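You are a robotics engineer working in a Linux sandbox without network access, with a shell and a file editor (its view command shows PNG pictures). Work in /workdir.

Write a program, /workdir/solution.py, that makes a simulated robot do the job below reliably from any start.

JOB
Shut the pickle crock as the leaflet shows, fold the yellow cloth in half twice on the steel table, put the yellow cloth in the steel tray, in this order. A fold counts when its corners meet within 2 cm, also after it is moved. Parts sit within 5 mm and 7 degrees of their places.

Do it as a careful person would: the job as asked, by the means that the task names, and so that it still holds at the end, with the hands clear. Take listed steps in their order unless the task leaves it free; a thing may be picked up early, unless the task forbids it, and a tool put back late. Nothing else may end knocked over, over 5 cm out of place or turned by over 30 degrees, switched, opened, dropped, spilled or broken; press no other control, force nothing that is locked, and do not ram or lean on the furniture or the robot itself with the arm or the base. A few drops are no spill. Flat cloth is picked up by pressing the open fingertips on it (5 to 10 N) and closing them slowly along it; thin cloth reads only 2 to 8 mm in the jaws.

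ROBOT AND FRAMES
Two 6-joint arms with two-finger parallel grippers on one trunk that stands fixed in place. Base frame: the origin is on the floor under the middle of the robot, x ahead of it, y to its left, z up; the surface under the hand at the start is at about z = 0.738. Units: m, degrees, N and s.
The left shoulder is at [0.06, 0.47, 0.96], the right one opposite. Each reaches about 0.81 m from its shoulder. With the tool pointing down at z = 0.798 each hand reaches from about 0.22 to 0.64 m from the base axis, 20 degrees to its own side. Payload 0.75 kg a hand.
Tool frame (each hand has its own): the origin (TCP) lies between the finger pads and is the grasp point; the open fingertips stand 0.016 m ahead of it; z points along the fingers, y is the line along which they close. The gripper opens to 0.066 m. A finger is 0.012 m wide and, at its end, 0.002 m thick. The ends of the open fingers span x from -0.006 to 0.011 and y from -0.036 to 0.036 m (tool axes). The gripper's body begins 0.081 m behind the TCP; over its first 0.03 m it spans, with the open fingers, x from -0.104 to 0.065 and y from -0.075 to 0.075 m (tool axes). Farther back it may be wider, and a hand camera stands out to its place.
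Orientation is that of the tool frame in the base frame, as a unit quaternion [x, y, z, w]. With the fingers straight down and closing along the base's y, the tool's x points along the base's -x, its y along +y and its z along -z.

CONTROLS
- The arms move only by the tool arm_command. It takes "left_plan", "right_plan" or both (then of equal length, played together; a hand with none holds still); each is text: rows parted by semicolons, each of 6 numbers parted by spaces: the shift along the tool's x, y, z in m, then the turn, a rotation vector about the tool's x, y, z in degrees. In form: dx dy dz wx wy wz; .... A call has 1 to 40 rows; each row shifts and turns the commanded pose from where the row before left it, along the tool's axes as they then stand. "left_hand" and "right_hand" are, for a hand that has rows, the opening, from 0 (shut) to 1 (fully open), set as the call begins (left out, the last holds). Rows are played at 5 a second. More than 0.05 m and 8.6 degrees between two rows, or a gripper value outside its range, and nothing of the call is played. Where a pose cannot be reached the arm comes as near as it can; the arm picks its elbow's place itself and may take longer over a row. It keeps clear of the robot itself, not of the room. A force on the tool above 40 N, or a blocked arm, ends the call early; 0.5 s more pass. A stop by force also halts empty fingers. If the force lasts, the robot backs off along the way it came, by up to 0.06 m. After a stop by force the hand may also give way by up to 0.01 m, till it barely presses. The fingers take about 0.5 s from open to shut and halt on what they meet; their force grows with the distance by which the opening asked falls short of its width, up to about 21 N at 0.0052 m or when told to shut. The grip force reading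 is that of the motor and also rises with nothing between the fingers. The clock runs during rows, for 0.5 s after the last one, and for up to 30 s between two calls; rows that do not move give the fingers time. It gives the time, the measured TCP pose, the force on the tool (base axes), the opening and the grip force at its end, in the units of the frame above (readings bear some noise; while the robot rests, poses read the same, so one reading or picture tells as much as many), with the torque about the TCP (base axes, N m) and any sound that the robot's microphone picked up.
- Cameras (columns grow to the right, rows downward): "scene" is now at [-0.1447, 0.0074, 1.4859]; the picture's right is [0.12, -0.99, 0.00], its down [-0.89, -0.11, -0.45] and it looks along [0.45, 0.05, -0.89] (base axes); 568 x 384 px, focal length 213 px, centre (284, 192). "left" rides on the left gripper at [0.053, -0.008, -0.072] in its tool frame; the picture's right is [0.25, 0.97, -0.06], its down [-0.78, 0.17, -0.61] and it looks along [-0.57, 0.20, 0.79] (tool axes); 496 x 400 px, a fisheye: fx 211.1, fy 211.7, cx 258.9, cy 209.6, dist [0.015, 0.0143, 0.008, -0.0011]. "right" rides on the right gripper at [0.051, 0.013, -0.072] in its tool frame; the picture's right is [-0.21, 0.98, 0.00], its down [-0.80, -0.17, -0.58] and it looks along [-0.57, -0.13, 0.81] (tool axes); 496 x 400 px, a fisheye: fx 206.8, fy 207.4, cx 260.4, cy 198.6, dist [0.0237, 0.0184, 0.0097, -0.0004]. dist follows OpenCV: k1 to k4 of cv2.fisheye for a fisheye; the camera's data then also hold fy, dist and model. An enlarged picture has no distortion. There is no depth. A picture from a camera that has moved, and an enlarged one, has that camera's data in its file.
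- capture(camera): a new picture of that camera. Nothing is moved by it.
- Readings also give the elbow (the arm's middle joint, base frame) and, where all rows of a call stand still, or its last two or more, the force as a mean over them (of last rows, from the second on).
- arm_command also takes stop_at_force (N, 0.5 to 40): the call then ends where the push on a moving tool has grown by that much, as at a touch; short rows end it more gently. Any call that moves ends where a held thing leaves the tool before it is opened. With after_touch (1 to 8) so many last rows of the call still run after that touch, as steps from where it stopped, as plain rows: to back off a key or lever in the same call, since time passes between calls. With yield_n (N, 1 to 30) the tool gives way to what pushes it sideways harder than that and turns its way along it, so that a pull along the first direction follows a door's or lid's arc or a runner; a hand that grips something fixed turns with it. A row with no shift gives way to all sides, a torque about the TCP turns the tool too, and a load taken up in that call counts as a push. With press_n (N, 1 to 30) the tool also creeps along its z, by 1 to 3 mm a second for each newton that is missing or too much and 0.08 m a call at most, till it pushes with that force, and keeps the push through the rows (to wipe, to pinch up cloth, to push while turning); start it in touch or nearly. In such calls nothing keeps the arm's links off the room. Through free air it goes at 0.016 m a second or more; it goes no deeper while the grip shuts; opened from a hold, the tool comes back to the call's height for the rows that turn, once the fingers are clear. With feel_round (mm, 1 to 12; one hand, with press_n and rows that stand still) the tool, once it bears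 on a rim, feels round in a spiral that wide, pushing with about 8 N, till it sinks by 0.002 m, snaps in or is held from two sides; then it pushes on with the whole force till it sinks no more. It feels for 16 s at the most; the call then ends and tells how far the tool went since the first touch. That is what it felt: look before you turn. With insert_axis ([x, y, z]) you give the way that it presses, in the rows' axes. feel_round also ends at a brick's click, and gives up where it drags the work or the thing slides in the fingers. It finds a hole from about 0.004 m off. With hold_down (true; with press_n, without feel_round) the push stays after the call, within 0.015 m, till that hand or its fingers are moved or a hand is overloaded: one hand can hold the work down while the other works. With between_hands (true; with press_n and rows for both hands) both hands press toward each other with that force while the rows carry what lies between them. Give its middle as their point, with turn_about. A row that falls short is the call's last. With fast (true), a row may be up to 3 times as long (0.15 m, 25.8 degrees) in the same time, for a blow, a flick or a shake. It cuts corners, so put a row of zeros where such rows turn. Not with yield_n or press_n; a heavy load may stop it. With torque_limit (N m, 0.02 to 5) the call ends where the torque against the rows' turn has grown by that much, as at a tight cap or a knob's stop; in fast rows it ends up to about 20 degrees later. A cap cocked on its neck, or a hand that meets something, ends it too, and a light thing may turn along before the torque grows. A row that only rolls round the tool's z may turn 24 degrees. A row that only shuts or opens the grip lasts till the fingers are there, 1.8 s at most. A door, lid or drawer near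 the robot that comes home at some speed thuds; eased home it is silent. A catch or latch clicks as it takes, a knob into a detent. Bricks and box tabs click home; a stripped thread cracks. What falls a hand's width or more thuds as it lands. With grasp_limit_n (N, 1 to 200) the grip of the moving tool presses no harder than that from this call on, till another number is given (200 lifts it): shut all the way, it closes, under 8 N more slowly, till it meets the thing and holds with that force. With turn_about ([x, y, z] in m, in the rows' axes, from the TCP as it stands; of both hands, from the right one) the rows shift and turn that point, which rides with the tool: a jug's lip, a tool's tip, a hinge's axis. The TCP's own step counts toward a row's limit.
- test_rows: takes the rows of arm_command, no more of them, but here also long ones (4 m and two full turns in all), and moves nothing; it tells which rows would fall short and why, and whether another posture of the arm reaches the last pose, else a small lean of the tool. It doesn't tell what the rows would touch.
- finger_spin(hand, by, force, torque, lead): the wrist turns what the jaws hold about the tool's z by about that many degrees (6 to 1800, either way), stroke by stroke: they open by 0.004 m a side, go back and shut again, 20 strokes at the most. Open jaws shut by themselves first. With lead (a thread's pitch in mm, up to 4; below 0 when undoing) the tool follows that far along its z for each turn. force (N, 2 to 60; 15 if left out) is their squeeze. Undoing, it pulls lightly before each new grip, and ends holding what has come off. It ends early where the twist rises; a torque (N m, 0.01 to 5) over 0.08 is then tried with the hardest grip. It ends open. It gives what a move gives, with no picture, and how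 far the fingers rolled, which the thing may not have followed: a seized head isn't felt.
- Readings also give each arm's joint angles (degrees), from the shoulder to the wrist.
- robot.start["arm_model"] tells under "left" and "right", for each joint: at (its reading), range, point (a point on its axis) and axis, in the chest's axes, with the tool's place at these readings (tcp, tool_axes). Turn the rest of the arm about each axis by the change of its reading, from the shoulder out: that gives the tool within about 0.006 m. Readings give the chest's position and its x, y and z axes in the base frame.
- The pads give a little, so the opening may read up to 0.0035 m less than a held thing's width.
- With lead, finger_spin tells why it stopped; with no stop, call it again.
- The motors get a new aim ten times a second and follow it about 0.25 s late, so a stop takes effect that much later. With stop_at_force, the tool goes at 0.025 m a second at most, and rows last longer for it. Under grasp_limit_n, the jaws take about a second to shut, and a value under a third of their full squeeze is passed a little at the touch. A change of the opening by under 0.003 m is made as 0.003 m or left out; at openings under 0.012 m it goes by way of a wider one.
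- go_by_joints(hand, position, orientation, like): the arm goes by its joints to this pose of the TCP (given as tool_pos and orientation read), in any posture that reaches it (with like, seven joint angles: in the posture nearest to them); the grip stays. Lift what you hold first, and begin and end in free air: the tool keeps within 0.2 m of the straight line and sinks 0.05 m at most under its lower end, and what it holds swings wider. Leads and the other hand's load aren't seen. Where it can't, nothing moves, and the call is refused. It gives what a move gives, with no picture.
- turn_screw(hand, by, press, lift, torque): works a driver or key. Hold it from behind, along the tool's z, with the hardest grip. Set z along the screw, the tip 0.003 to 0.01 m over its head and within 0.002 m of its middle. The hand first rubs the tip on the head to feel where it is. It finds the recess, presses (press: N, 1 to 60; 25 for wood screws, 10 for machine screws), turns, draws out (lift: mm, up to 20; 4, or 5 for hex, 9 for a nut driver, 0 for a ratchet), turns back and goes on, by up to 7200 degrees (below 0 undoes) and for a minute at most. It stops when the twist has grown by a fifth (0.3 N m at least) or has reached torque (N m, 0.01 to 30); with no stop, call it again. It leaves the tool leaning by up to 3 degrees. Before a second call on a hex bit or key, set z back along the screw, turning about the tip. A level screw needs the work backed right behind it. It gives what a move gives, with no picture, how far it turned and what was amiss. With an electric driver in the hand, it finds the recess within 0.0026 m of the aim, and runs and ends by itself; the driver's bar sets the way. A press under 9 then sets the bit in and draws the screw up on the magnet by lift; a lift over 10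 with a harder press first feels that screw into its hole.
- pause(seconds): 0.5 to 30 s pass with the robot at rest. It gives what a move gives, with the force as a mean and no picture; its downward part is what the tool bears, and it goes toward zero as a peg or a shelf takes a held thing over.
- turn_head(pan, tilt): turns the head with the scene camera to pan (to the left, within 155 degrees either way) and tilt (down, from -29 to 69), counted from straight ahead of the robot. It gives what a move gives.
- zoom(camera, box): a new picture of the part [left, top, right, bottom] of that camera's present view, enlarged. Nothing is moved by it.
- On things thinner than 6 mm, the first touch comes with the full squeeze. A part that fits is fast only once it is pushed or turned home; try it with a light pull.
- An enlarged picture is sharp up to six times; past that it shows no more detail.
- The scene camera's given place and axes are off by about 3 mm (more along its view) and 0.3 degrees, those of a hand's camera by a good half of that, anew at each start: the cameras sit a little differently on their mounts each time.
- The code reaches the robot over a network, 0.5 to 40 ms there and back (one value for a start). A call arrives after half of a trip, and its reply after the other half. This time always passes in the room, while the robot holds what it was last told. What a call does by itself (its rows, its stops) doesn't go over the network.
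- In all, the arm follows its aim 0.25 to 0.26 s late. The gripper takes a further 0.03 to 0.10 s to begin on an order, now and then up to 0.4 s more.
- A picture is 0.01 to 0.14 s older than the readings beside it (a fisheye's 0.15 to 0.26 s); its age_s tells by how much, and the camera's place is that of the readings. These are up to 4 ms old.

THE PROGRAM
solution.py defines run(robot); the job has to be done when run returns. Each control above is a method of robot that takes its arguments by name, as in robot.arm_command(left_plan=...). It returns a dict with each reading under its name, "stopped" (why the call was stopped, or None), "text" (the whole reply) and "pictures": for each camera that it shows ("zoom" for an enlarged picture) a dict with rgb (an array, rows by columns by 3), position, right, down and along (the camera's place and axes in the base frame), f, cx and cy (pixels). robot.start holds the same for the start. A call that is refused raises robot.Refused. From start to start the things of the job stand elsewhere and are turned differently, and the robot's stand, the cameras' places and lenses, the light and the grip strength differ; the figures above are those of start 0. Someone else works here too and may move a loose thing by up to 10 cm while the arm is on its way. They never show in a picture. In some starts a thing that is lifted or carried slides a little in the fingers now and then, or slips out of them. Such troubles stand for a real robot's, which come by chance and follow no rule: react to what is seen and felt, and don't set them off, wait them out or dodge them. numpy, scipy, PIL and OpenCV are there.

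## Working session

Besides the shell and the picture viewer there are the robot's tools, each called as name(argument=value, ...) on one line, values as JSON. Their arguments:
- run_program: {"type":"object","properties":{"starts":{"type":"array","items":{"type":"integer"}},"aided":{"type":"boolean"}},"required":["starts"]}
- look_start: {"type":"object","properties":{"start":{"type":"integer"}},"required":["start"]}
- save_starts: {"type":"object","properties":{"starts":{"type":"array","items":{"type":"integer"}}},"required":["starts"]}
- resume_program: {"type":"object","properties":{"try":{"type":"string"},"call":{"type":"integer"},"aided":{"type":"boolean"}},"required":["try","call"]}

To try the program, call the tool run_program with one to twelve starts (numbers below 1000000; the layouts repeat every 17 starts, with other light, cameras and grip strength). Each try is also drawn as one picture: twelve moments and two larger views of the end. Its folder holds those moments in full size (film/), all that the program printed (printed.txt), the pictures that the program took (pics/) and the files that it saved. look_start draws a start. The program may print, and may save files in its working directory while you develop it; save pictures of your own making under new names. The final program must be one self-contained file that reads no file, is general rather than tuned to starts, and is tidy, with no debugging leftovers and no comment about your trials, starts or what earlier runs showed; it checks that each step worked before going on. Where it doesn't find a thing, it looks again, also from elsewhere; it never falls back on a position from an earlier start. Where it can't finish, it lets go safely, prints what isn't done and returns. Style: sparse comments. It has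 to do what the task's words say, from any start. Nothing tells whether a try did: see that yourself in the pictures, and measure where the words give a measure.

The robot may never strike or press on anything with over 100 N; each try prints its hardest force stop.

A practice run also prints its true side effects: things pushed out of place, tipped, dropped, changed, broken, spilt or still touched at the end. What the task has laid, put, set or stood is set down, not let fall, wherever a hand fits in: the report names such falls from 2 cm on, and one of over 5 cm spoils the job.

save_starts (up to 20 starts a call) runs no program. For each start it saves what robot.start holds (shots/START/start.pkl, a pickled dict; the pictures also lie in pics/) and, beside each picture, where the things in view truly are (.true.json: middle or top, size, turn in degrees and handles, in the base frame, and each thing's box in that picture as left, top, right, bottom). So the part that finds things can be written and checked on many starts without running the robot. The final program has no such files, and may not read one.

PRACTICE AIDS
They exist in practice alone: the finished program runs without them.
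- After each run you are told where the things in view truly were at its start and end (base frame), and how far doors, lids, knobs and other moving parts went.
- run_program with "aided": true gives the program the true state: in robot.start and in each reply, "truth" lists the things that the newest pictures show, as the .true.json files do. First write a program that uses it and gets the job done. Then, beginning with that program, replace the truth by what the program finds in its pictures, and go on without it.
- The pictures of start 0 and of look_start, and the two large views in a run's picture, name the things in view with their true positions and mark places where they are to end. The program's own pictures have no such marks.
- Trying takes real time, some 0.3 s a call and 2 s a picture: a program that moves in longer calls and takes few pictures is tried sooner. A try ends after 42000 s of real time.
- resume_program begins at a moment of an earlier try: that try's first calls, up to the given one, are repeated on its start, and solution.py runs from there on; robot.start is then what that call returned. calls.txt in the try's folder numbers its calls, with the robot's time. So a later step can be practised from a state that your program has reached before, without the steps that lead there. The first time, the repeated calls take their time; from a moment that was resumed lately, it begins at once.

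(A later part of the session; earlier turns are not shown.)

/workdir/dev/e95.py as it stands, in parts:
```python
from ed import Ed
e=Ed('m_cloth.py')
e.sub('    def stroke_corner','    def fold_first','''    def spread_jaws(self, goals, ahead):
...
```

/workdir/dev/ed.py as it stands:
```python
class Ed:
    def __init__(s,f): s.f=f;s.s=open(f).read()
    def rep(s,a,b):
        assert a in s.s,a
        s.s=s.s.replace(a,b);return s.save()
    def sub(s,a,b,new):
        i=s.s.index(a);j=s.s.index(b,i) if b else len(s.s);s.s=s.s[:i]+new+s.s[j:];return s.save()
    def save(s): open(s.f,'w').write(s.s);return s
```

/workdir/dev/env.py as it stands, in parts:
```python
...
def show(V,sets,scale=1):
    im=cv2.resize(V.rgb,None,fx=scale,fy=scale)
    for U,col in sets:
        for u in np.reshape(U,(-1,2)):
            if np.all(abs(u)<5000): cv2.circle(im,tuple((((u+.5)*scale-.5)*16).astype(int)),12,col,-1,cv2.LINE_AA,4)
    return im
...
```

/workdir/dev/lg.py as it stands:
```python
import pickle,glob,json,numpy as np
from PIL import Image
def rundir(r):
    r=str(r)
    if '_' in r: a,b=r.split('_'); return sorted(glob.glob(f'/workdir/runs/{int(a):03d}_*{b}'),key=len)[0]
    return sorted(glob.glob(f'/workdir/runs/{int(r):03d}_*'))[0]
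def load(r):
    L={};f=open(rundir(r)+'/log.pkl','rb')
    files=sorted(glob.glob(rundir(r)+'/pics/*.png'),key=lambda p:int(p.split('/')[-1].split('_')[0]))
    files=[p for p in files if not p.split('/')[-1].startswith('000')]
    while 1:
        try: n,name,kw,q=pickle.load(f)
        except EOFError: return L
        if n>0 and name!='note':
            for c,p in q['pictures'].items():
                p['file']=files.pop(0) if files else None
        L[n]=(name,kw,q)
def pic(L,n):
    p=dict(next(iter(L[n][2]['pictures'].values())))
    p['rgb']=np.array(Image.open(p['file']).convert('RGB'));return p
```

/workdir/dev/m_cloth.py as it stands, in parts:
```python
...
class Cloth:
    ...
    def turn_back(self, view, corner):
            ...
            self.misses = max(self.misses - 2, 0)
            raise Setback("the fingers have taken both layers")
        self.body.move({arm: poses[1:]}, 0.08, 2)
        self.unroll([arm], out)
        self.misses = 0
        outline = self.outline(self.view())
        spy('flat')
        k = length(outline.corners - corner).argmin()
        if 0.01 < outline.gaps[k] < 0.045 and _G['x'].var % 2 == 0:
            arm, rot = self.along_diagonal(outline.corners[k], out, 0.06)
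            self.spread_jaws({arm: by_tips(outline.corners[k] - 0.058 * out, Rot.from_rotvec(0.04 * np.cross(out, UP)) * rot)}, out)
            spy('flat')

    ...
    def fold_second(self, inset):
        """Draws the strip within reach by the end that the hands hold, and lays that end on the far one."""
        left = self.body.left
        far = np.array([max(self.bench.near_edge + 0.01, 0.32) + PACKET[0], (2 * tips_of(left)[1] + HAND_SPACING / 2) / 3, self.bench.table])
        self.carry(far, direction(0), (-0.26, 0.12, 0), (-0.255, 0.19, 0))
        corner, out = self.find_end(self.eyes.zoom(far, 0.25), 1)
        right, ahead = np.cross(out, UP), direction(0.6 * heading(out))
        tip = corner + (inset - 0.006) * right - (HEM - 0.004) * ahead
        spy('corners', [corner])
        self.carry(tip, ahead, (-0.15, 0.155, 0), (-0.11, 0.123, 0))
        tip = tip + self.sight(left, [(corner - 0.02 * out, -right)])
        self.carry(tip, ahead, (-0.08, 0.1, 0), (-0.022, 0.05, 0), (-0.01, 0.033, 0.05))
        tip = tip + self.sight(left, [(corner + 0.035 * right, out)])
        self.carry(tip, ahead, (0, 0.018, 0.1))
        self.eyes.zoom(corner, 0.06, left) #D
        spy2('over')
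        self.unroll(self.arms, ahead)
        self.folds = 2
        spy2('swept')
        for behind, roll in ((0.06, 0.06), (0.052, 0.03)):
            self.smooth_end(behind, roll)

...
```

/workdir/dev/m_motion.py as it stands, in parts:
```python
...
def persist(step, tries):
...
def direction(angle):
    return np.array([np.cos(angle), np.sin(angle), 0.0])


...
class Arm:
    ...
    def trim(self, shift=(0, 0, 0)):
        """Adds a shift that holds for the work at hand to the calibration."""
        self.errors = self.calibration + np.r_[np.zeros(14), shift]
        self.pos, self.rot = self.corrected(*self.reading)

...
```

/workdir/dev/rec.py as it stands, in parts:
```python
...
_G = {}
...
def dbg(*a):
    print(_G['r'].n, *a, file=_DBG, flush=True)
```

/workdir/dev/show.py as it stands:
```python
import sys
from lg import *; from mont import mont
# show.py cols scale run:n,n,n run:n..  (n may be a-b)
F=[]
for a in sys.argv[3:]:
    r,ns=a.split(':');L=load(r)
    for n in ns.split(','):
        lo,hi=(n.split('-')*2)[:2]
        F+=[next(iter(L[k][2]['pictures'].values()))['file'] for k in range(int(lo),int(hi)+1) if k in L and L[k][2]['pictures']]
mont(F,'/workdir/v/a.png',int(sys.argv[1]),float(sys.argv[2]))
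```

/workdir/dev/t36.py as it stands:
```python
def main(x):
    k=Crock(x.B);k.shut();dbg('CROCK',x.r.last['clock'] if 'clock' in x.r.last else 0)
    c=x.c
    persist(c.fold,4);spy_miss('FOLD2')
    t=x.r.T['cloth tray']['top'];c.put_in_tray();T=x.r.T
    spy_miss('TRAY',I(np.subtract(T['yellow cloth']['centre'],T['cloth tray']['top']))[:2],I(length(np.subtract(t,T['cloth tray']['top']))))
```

run_program(starts=[2,19,36,53,70,35,52,69], aided=true)

```text
start 2: the program ran to its end; ended at 363 s after 261 calls; force stops 0; side effects: none; picture: runs/087_start2/film.png
truly, at the start (base frame, m): wooden disc middle [0.351, 0.365, 0.764], turned -114.0 degrees; stone ring middle [0.422, 0.167, 0.752], turned -15.0 degrees; stone ring middle [0.685, 0.168, 0.744], turned 126.0 degrees; crock lid middle [0.323, 0.223, 0.764], turned -92.0 degrees; yellow cloth middle [0.417, -0.063, 0.739], its own corners [[0.287, 0.134, 0.737], [0.271, -0.264, 0.74], [0.393, -0.135, 0.738], [0.582, 0.124, 0.737]], 87% lying open; steel table top [0.57, -0.075, 0.736], turned -92.0 degrees; cloth tray top [0.421, -0.4, 0.74], turned -85.0 degrees; pickle crock middle [0.533, 0.304, 0.793], turned -92.0 degrees; crock work board middle [0.429, 0.266, 0.74], turned -92.0 degrees
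truly, at the end (base frame, m): wooden disc middle [0.351, 0.365, 0.764], turned -114.0 degrees; stone ring middle [0.422, 0.167, 0.752], turned -15.0 degrees; stone ring middle [0.685, 0.168, 0.744], turned 126.0 degrees; crock lid middle [0.323, 0.223, 0.764], turned -92.0 degrees; yellow cloth middle [0.437, 0.01, 0.741], its own corners [[0.516, 0.087, 0.738], [0.526, 0.097, 0.747], [0.516, 0.081, 0.744], [0.517, 0.083, 0.737]], 27% lying open; steel table top [0.57, -0.075, 0.736], turned -92.0 degrees; cloth tray top [0.421, -0.4, 0.74], turned -85.0 degrees; steel tray middle [0.421, -0.4, 0.747], turned -85.0 degrees; pickle crock middle [0.533, 0.304, 0.793], turned -92.0 degrees; crock work board middle [0.429, 0.266, 0.74], turned -92.0 degrees
Trying again: the lower layer is not in the fingers

start 19: the program ran to its end; ended at 446 s after 318 calls; force stops 0; side effects: none; picture: runs/087_start19/film.png
truly, at the start (base frame, m): wooden disc middle [0.351, 0.365, 0.764], turned -114.0 degrees; stone ring middle [0.422, 0.167, 0.752], turned -15.0 degrees; stone ring middle [0.685, 0.167, 0.744], turned 126.0 degrees; crock lid middle [0.323, 0.223, 0.764], turned -92.0 degrees; yellow cloth middle [0.417, -0.063, 0.739], its own corners [[0.287, 0.134, 0.737], [0.271, -0.264, 0.74], [0.393, -0.135, 0.738], [0.582, 0.124, 0.737]], 87% lying open; steel table top [0.57, -0.075, 0.736], turned -92.0 degrees; cloth tray top [0.421, -0.4, 0.74], turned -85.0 degrees; crock work board middle [0.429, 0.266, 0.74], turned -92.0 degrees; pickle crock middle [0.533, 0.303, 0.793], turned -92.0 degrees
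truly, at the end (base frame, m): wooden disc middle [0.351, 0.365, 0.764], turned -114.0 degrees; stone ring middle [0.422, 0.167, 0.752], turned -15.0 degrees; stone ring middle [0.685, 0.167, 0.744], turned 126.0 degrees; crock lid middle [0.323, 0.223, 0.764], turned -92.0 degrees; yellow cloth middle [0.424, 0.014, 0.742], its own corners [[0.515, 0.081, 0.738], [0.529, 0.078, 0.741], [0.518, 0.074, 0.749], [0.518, 0.076, 0.737]], 25% lying open; steel table top [0.57, -0.075, 0.736], turned -92.0 degrees; cloth tray top [0.421, -0.4, 0.74], turned -85.0 degrees; steel tray middle [0.421, -0.4, 0.747], turned -85.0 degrees; pickle crock middle [0.533, 0.303, 0.793], turned -92.0 degrees; crock work board middle [0.429, 0.266, 0.74], turned -92.0 degrees
Trying again: the fingers have missed the cloth
Trying again: the fingers have taken both layers
Trying again: the cloth has bunched in the fingers
Trying again: the fingers have missed the cloth

start 36: the program ran to its end; ended at 365 s after 251 calls; force stops 0; side effects: none; picture: runs/087_start36/film.png
truly, at the start (base frame, m): wooden disc middle [0.351, 0.365, 0.764], turned -114.0 degrees; stone ring middle [0.422, 0.167, 0.752], turned -15.0 degrees; stone ring middle [0.685, 0.168, 0.744], turned 126.0 degrees; crock lid middle [0.323, 0.223, 0.764], turned -92.0 degrees; yellow cloth middle [0.417, -0.063, 0.739], its own corners [[0.287, 0.134, 0.737], [0.271, -0.264, 0.74], [0.393, -0.135, 0.738], [0.582, 0.124, 0.737]], 87% lying open; steel table top [0.57, -0.075, 0.736], turned -92.0 degrees; cloth tray top [0.421, -0.4, 0.74], turned -85.0 degrees; pickle crock middle [0.533, 0.304, 0.793], turned -92.0 degrees; crock work board middle [0.429, 0.266, 0.74], turned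 -92.0 degrees; steel tray middle [0.421, -0.4, 0.747], turned -85.0 degrees; pickle crock leaflet middle [0.706, -0.128, 0.869], turned -88.0 degrees
truly, at the end (base frame, m): wooden disc middle [0.351, 0.365, 0.764], turned -114.0 degrees; stone ring middle [0.422, 0.167, 0.752], turned -15.0 degrees; stone ring middle [0.685, 0.168, 0.744], turned 126.0 degrees; crock lid middle [0.323, 0.223, 0.764], turned -92.0 degrees; yellow cloth middle [0.443, -0.003, 0.74], its own corners [[0.532, 0.073, 0.738], [0.538, 0.058, 0.748], [0.519, 0.071, 0.745], [0.537, 0.069, 0.737]], 25% lying open; steel table top [0.57, -0.075, 0.736], turned -92.0 degrees; cloth tray top [0.421, -0.4, 0.74], turned -85.0 degrees; steel tray middle [0.421, -0.4, 0.747], turned -85.0 degrees; pickle crock middle [0.533, 0.304, 0.793], turned -92.0 degrees; crock work board middle [0.429, 0.266, 0.74], turned -92.0 degrees
Trying again: the fingers have missed the cloth
Trying again: the fingers have taken both layers

start 53: the program ran to its end; ended at 416 s after 288 calls; force stops 0; side effects: none; picture: runs/087_start53/film.png
truly, at the start (base frame, m): wooden disc middle [0.351, 0.365, 0.764], turned -114.0 degrees; stone ring middle [0.422, 0.167, 0.752], turned -15.0 degrees; stone ring middle [0.685, 0.168, 0.744], turned 126.0 degrees; crock lid middle [0.323, 0.223, 0.764], turned -92.0 degrees; yellow cloth middle [0.417, -0.063, 0.739], its own corners [[0.287, 0.134, 0.737], [0.271, -0.264, 0.74], [0.393, -0.135, 0.738], [0.582, 0.124, 0.737]], 87% lying open; steel table top [0.57, -0.075, 0.736], turned -92.0 degrees; cloth tray top [0.421, -0.4, 0.74], turned -85.0 degrees; crock work board middle [0.429, 0.266, 0.74], turned -92.0 degrees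; pickle crock middle [0.533, 0.304, 0.793], turned -92.0 degrees; steel tray middle [0.421, -0.4, 0.747], turned -85.0 degrees; pickle crock leaflet middle [0.706, -0.128, 0.869], turned -88.0 degrees
truly, at the end (base frame, m): wooden disc middle [0.351, 0.365, 0.764], turned -114.0 degrees; stone ring middle [0.422, 0.167, 0.752], turned -15.0 degrees; stone ring middle [0.685, 0.168, 0.744], turned 126.0 degrees; crock lid middle [0.323, 0.223, 0.764], turned -92.0 degrees; yellow cloth middle [0.419, -0.025, 0.741], its own corners [[0.493, 0.059, 0.737], [0.5, 0.064, 0.741], [0.491, 0.045, 0.741], [0.455, 0.026, 0.737]], 25% lying open; steel table top [0.57, -0.075, 0.736], turned -92.0 degrees; cloth tray top [0.421, -0.4, 0.74], turned -85.0 degrees; steel tray middle [0.421, -0.4, 0.747], turned -85.0 degrees; pickle crock middle [0.533, 0.304, 0.793], turned -92.0 degrees; crock work board middle [0.429, 0.266, 0.74], turned -92.0 degrees
Trying again: the fingers have missed the cloth
Trying again: the lower layer is not in the fingers

start 70: the program ran to its end; ended at 302 s after 210 calls; force stops 0; side effects: none; picture: runs/087_start70/film.png
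truly, at the start (base frame, m): wooden disc middle [0.351, 0.365, 0.764], turned -114.0 degrees; stone ring middle [0.422, 0.167, 0.752], turned -15.0 degrees; stone ring middle [0.685, 0.168, 0.744], turned 126.0 degrees; crock lid middle [0.323, 0.223, 0.764], turned -92.0 degrees; yellow cloth middle [0.417, -0.063, 0.739], its own corners [[0.287, 0.134, 0.737], [0.271, -0.264, 0.74], [0.393, -0.135, 0.738], [0.582, 0.124, 0.737]], 87% lying open; steel table top [0.57, -0.075, 0.736], turned -92.0 degrees; cloth tray top [0.421, -0.4, 0.74], turned -85.0 degrees; crock work board middle [0.429, 0.266, 0.74], turned -92.0 degrees; pickle crock middle [0.533, 0.304, 0.793], turned -92.0 degrees
truly, at the end (base frame, m): wooden disc middle [0.351, 0.365, 0.764], turned -114.0 degrees; stone ring middle [0.422, 0.167, 0.752], turned -15.0 degrees; stone ring middle [0.685, 0.168, 0.744], turned 126.0 degrees; crock lid middle [0.323, 0.223, 0.764], turned -92.0 degrees; yellow cloth middle [0.445, -0.029, 0.741], its own corners [[0.493, 0.042, 0.738], [0.52, 0.064, 0.737], [0.51, 0.066, 0.737], [0.496, 0.041, 0.737]], 27% lying open; steel table top [0.57, -0.075, 0.736], turned -92.0 degrees; cloth tray top [0.421, -0.4, 0.74], turned -85.0 degrees; steel tray middle [0.421, -0.4, 0.747], turned -85.0 degrees; pickle crock middle [0.533, 0.304, 0.793], turned -92.0 degrees; crock work board middle [0.429, 0.266, 0.74], turned -92.0 degrees

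start 35: the program ran to its end; ended at 392 s after 272 calls; force stops 0; side effects: none; picture: runs/087_start35/film.png
truly, at the start (base frame, m): wooden disc middle [0.422, 0.33, 0.776], turned -90.0 degrees; stone ring middle [0.445, 0.195, 0.764], turned -114.0 degrees; stone ring middle [0.554, 0.188, 0.764], turned -104.0 degrees; crock lid middle [0.342, 0.228, 0.776], turned -90.0 degrees; yellow cloth middle [0.468, -0.052, 0.749], its own corners [[0.306, 0.135, 0.748], [0.509, -0.113, 0.749], [0.602, -0.261, 0.748], [0.603, 0.138, 0.749]], 84% lying open; steel table top [0.6, -0.061, 0.747], turned -90.0 degrees; cloth tray top [0.442, -0.417, 0.751], turned -91.0 degrees; crock work board middle [0.446, 0.275, 0.751], turned -90.0 degrees; pickle crock middle [0.549, 0.316, 0.805], turned -90.0 degrees
truly, at the end (base frame, m): wooden disc middle [0.422, 0.33, 0.776], turned -90.0 degrees; stone ring middle [0.445, 0.195, 0.764], turned -114.0 degrees; stone ring middle [0.554, 0.188, 0.764], turned -104.0 degrees; crock lid middle [0.342, 0.228, 0.776], turned -90.0 degrees; yellow cloth middle [0.453, -0.028, 0.754], its own corners [[0.494, 0.058, 0.75], [0.547, 0.062, 0.748], [0.522, 0.073, 0.761], [0.496, 0.058, 0.748]], 28% lying open; steel table top [0.6, -0.061, 0.747], turned -90.0 degrees; cloth tray top [0.442, -0.417, 0.751], turned -91.0 degrees; steel tray middle [0.442, -0.417, 0.758], turned -91.0 degrees; pickle crock middle [0.549, 0.316, 0.805], turned -90.0 degrees; crock work board middle [0.446, 0.275, 0.751], turned -90.0 degrees
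Trying again: the cloth has bunched in the fingers
Trying again: the cloth has bunched in the fingers

start 52: the program ran to its end; ended at 297 s after 210 calls; force stops 0; side effects: none; picture: runs/087_start52/film.png
truly, at the start (base frame, m): wooden disc middle [0.422, 0.33, 0.776], turned -90.0 degrees; stone ring middle [0.445, 0.195, 0.764], turned -114.0 degrees; stone ring middle [0.554, 0.188, 0.764], turned -104.0 degrees; crock lid middle [0.342, 0.228, 0.776], turned -90.0 degrees; yellow cloth middle [0.468, -0.052, 0.749], its own corners [[0.306, 0.135, 0.748], [0.509, -0.113, 0.749], [0.602, -0.261, 0.748], [0.603, 0.138, 0.749]], 84% lying open; steel table top [0.6, -0.061, 0.747], turned -90.0 degrees; cloth tray top [0.442, -0.417, 0.751], turned -91.0 degrees; crock work board middle [0.446, 0.274, 0.751], turned -90.0 degrees; pickle crock middle [0.549, 0.316, 0.805], turned -90.0 degrees; steel tray middle [0.442, -0.417, 0.758], turned -91.0 degrees
truly, at the end (base frame, m): wooden disc middle [0.422, 0.33, 0.776], turned -90.0 degrees; stone ring middle [0.445, 0.195, 0.764], turned -114.0 degrees; stone ring middle [0.554, 0.188, 0.764], turned -104.0 degrees; crock lid middle [0.342, 0.228, 0.776], turned -90.0 degrees; yellow cloth middle [0.434, -0.005, 0.753], its own corners [[0.521, 0.07, 0.75], [0.517, 0.071, 0.75], [0.514, 0.076, 0.762], [0.523, 0.066, 0.748]], 26% lying open; steel table top [0.6, -0.061, 0.747], turned -90.0 degrees; cloth tray top [0.442, -0.417, 0.751], turned -91.0 degrees; steel tray middle [0.442, -0.417, 0.758], turned -91.0 degrees; pickle crock middle [0.549, 0.316, 0.805], turned -90.0 degrees; crock work board middle [0.446, 0.274, 0.751], turned -90.0 degrees

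start 69: the program ran to its end; ended at 337 s after 240 calls; force stops 0; side effects: none; picture: runs/087_start69/film.png
truly, at the start (base frame, m): wooden disc middle [0.422, 0.33, 0.776], turned -90.0 degrees; stone ring middle [0.445, 0.195, 0.764], turned -114.0 degrees; stone ring middle [0.554, 0.188, 0.764], turned -104.0 degrees; crock lid middle [0.342, 0.228, 0.776], turned -90.0 degrees; yellow cloth middle [0.468, -0.052, 0.749], its own corners [[0.306, 0.135, 0.748], [0.509, -0.113, 0.749], [0.602, -0.261, 0.748], [0.603, 0.138, 0.749]], 84% lying open; steel table top [0.6, -0.061, 0.747], turned -90.0 degrees; cloth tray top [0.442, -0.417, 0.751], turned -91.0 degrees; crock work board middle [0.446, 0.274, 0.751], turned -90.0 degrees; pickle crock middle [0.549, 0.316, 0.805], turned -90.0 degrees
truly, at the end (base frame, m): wooden disc middle [0.422, 0.33, 0.776], turned -90.0 degrees; stone ring middle [0.445, 0.195, 0.764], turned -114.0 degrees; stone ring middle [0.554, 0.188, 0.764], turned -104.0 degrees; crock lid middle [0.342, 0.228, 0.776], turned -90.0 degrees; yellow cloth middle [0.442, -0.022, 0.752], its own corners [[0.526, 0.053, 0.749], [0.547, 0.032, 0.751], [0.536, 0.045, 0.76], [0.528, 0.05, 0.748]], 26% lying open; steel table top [0.6, -0.061, 0.747], turned -90.0 degrees; cloth tray top [0.442, -0.417, 0.751], turned -91.0 degrees; steel tray middle [0.442, -0.417, 0.758], turned -91.0 degrees; pickle crock middle [0.549, 0.316, 0.805], turned -90.0 degrees; crock work board middle [0.446, 0.274, 0.751], turned -90.0 degrees
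Trying again: the cloth has bunched in the fingers
```

```bash
cd /workdir/dev; sed -i "s/if tag=='trim': seen=1/if tag in('trim','flap'): seen=1/" d3; ./d3 087 2 19 36 53 70 35 52 69
```

```text
== 2 flap [400 -130] [389 -137] pinch [1.5] [12] dragged 3 flat [281 122 1] [294 5 1] [263 -360 30] [5 -397 6] flat [281 123 1] [294 4 1] [282 -386 8] [3 -397 6] pinch [1.9 1.9] [1 11] strip [0 -4 31] [-346 -8 1] [-352 7 4] c [5 1] trim [-2 3] [10 0] pinch [2.2 3.3] [13 12] lifted [-40 -13 -22] [-11 18 2] 
  156 SETBACK the lower layer is not in the fingers strip [0 -4 31] [-350 -16 6] [-358 -2 12] c [-3 15] trim [-6 0] [10 0] pinch [4.4 1.9] [13 15] lifted [-1 10 9] [-4 22 18] c [6 -3] seen [0 6] 1 seen [-2 0] 1 
  211 over [-40 -23 21] swept [-14 -20 15] [1 5 20] ironed [-2 -12 9] [11 7 13] ironed [0 -6 8] [9 10 11] 
  261 FOLD2 [1 -4] [0 -6] [10 10] [2 11 8 1] 0.27 max 19 19
== 19 flap [407 -128] [397 -136] pinch [0.] [14] 
  47 SETBACK the fingers have missed the cloth flap [411 -122] [405 -138] pinch [2.4] [14] 
  66 SETBACK the fingers have taken both layers flap [411 -116] [413 -143] pinch [2.1] [16] dragged -1 flat [292 127 1] [294 -3 1] [262 -385 17] [-10 -394 6] pinch [1.8 1.8] [6 17] strip [-2 -7 1] [-331 -20 4] [-341 -5 16] c [-4 18] trim [3 0] [6 0] pinch [10.9 4.2] [16 20] 
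  178 SETBACK the cloth has bunched in the fingers strip [-2 -7 1] [-324 -22 14] [-338 -15 22] c [-19 7] trim [-4 -5] [7 1] pinch [2.4 0.] [17 22] 
  217 SETBACK the fingers have missed the cloth strip [-1 -6 1] [-330 -18 18] [-336 -6 28] c [-17 11] trim [-8 -6] [7 0] pinch [2.4 2.4] [19 23] lifted [5 13 17] [6 14 39] c [2 5] seen [0 -8] 1 seen [-3 0] 1 
  273 over [-43 -32 20] swept [-13 -12 22] [13 -6 6] ironed [0 -8 11] [13 -4 5] ironed [3 -7 13] [14 -2 5] 
  318 FOLD2 [3 -5] [3 -7] [14 -3] [2 5 13 1] 0.25 max 14 15
== 36 flap [393 -128] [382 -132] pinch [0.] [11] 
  42 SETBACK the fingers have missed the cloth flap [393 -133] [388 -135] pinch [2.5] [11] 
  63 SETBACK the fingers have taken both layers flap [388 -130] [388 -143] pinch [1.8] [12] dragged 0 flat [274 113 1] [295 0 1] [243 -345 14] [4 -394 4] flat [274 113 1] [295 1 1] [285 -363 10] [6 -395 4] pinch [1.9 1.9] [2 15] strip [2 -4 31] [-334 5 1] [-343 -14 4] c [-6 -5] trim [2 1] [1 0] pinch [3.2 9.2] [13 14] lifted [-5 19 9] [-5 6 6] c [1 3] seen [0 -1] 1 seen [3 0] 1 
  201 over [-38 -24 18] swept [-18 -4 4] [-6 -16 21] ironed [-15 -4 8] [4 -16 12] ironed [-13 -2 9] [6 -15 12] 
  251 FOLD2 [5 -4] [-13 -2] [6 -15] [2 12 9 1] 0.25 max 23 23
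== 53 flap [404 -128] [392 -134] pinch [0.] [11] 
  52 SETBACK the fingers have missed the cloth flap [393 -137] [396 -136] pinch [2.1] [17] dragged 1 flat [286 127 1] [295 -4 1] [263 -366 6] [-7 -391 2] pinch [1.8 1.8] [3 17] strip [-27 -39 1] [-327 -45 1] [-342 -30 2] c [4 0] trim [-1 4] [4 1] pinch [2.1 3.2] [14 21] lifted [-36 -27 -40] [-14 14 3] 
  190 SETBACK the lower layer is not in the fingers strip [-27 -39 1] [-328 -64 3] [-346 -42 2] c [1 0] trim [-1 3] [6 1] pinch [3. 3.9] [16 14] lifted [-3 4 7] [-11 19 3] c [1 -2] seen [0 1] 1 seen [3 0] 1 
  236 over [-38 -27 18] swept [-19 -15 6] [5 0 9] ironed [-8 -17 4] [6 0 7] ironed [-3 -14 5] [7 4 5] 
  288 FOLD2 [-38 -33] [-2 -14] [7 5] [1 5 5 1] 0.25 max 59 59
== 70 flap [403 -131] [392 -137] pinch [1.5] [12] dragged 6 flat [286 122 1] [295 1 1] [289 -379 14] [3 -396 2] pinch [1.8 2.1] [9 9] strip [3 -6 1] [-344 -22 1] [-345 -22 4] strip [3 -7 1] [-332 -10 1] [-332 -10 4] c [-5 3] trim [-6 6] [-21 -2] pinch [4.5 1.8] [19 18] lifted [-9 18 4] [-8 15 9] c [2 3] seen [0 5] 1 seen [-6 0] 1 
  163 over [-27 -18 21] swept [21 4 9] [32 7 1] ironed [21 14 3] [31 16 1] ironed [19 22 1] [29 19 1] 
  210 FOLD2 [3 -1] [17 24] [27 22] [2 1 1 1] 0.27 max 35 35
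== 35 flap [509 -98] [508 -107] pinch [1.9] [10] dragged 4 flat [294 115 1] [293 -23 1] [262 -417 1] [44 -342 26] pinch [1.9 1.8] [11 11] strip [-2 -2 1] [-399 10 1] [-386 4 15] c [-1 6] trim [-8 6] [3 0] pinch [8.6 3.2] [30 11] 
  144 SETBACK the cloth has bunched in the fingers strip [-1 -2 1] [-391 0 1] [-385 -6 19] c [2 6] trim [-5 3] [-13 -1] pinch [9. 3.] [22 18] 
  179 SETBACK the cloth has bunched in the fingers strip [1 -1 1] [-384 -2 1] [-380 -10 17] c [2 4] trim [-8 0] [-22 0] pinch [4.2 2.6] [22 15] lifted [-8 20 -6] [-1 6 13] c [3 2] seen [0 -1] 1 seen [-1 0] 1 
  227 over [-31 -30 24] swept [3 6 28] [50 -7 1] ironed [22 13 15] [53 -6 1] ironed [29 12 14] [53 -1 1] 
  272 FOLD2 [2 0] [28 15] [53 4] [3 1 14 1] 0.28 max 53 53
== 52 flap [508 -101] [506 -107] pinch [1.5] [10] dragged 3 flat [293 120 1] [294 -17 1] [269 -412 1] [-6 -384 13] pinch [2.2 2.2] [7 10] strip [0 -7 1] [-398 6 1] [-385 -5 14] c [-1 -1] trim [-9 -2] [4 0] pinch [4.8 2.6] [25 14] lifted [0 20 -2] [0 10 17] c [0 5] seen [0 -1] 1 seen [-1 0] 1 
  164 over [-43 -18 18] swept [-17 5 24] [-3 -4 5] ironed [-6 6 17] [-3 1 3] ironed [-7 6 15] [-4 1 3] 
  210 FOLD2 [2 -4] [-7 6] [-4 1] [3 3 15 1] 0.26 max 13 19
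== 69 flap [509 -107] [510 -111] pinch [1.8] [7] dragged 5 flat [296 111 1] [293 -24 2] [260 -418 1] [48 -336 4] pinch [1.8 2.1] [5 10] strip [2 -3 1] [-394 8 1] [-386 2 14] c [-2 0] trim [-6 1] [1 0] pinch [8.6 6.2] [17 11] 
  141 SETBACK the cloth has bunched in the fingers strip [2 -3 1] [-384 6 3] [-384 -6 18] c [-14 -3] trim [-12 20] [5 1] pinch [3.9 2.6] [14 12] lifted [-21 24 -4] [16 14 23] c [6 -15] seen [0 0] 0 seen [-13 0] 1 
  192 over [-45 -40 10] swept [-4 -12 23] [17 -30 1] ironed [8 -11 16] [17 -26 1] ironed [10 -8 13] [22 -20 4] 
  240 FOLD2 [2 -3] [10 -8] [21 -21] [2 4 13 1] 0.26 max 30 30
```

```bash
cd /workdir/dev; cat > tg.sh <<'E'
# tg.sh 'tags regex' cols scale RUN starts...   (N = last n pictures of each, H = first h)
t=$1;c=$2;sc=$3;r=$4;shift 4;A=""
for s in $@; do A="$A ${r}_start$s:$(grep -E " ($t)" ../runs/${r}_start$s/dbg.txt | cut -d' ' -f1|head -${H:-99}|tail -${N:-$c}|paste -sd,)"; done
python show.py $c $sc $A
E
H=4 sh tg.sh 'state|lifted' 4 .55 087 70 35 69; cp ../v/a.png ../v/b.png;  H=5 N=4 sh tg.sh 'state' 4 .55 087 2 53
```

```text
(no output)
```

View /workdir/v/b.png

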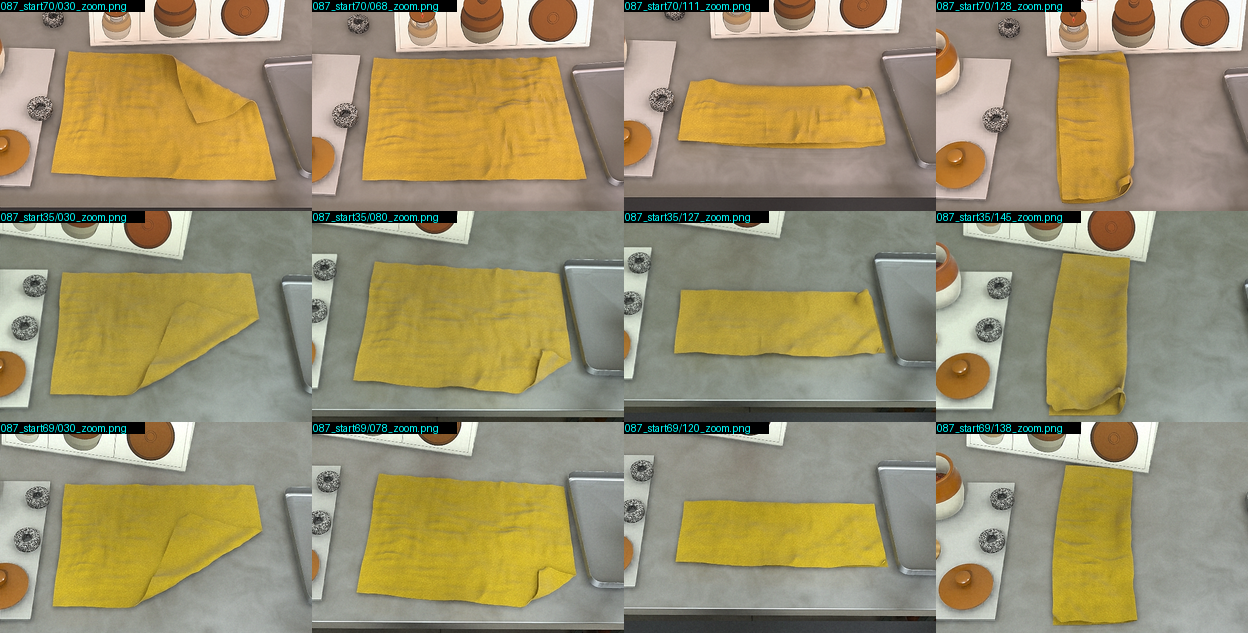

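View /workdir/v/a.png

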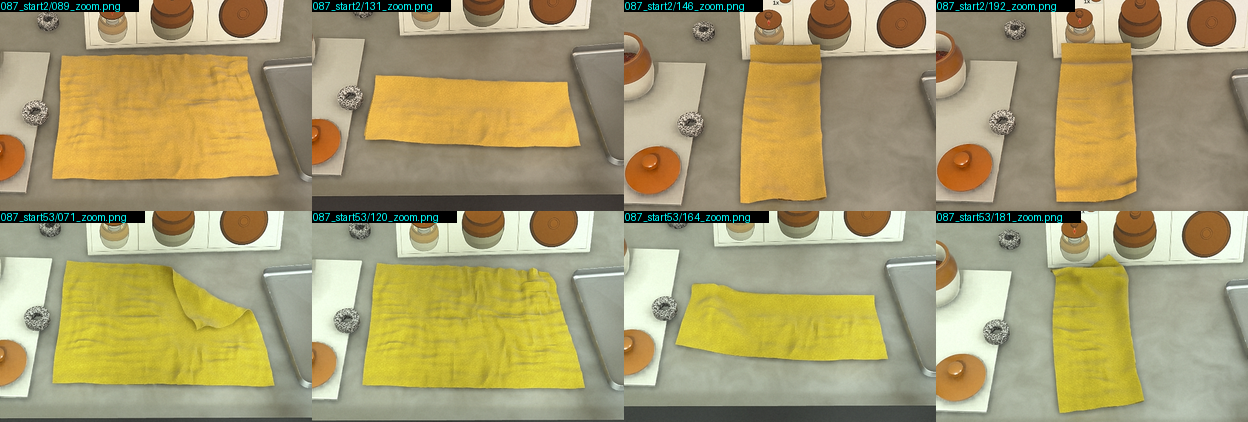

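```bash
cd /workdir/dev; grep -h " trim " ../runs/080_*/dbg.txt | cut -d' ' -f3- | grep '\] \[' | tr -s ' ' | tr '\n' ';'; python - <<'E'
from ed import Ed
e=Ed('m_cloth.py')
e.rep(" and _G['x'].var % 2 == 0","")
e.rep('''        left = self.body.left
        far = np''','''        left = self.body.left
        self.body.right.trim(0.004 * direction(0))
        far = np''')
Ed('t36.py').rep("persist(c.fold,4)","persist(c.fold,9)")
E
./mk t36.py
```

```text
[-2 8] [-3 0];[1 8] [-1 0];[-10 4] [0 0];[-4 12] [7 0];[-2 5] [6 1];[0 9] [4 0];[0 0] [-4 0];[ 0 -1] [1 0];[-2 3] [-1 0];[-3 2] [4 0];[2 4] [4 0];[4 3] [0 0];[1 7] [-5 0];[-8 -1] [0 0];[-7 -2] [3 0];[-8 3] [9 0];
```

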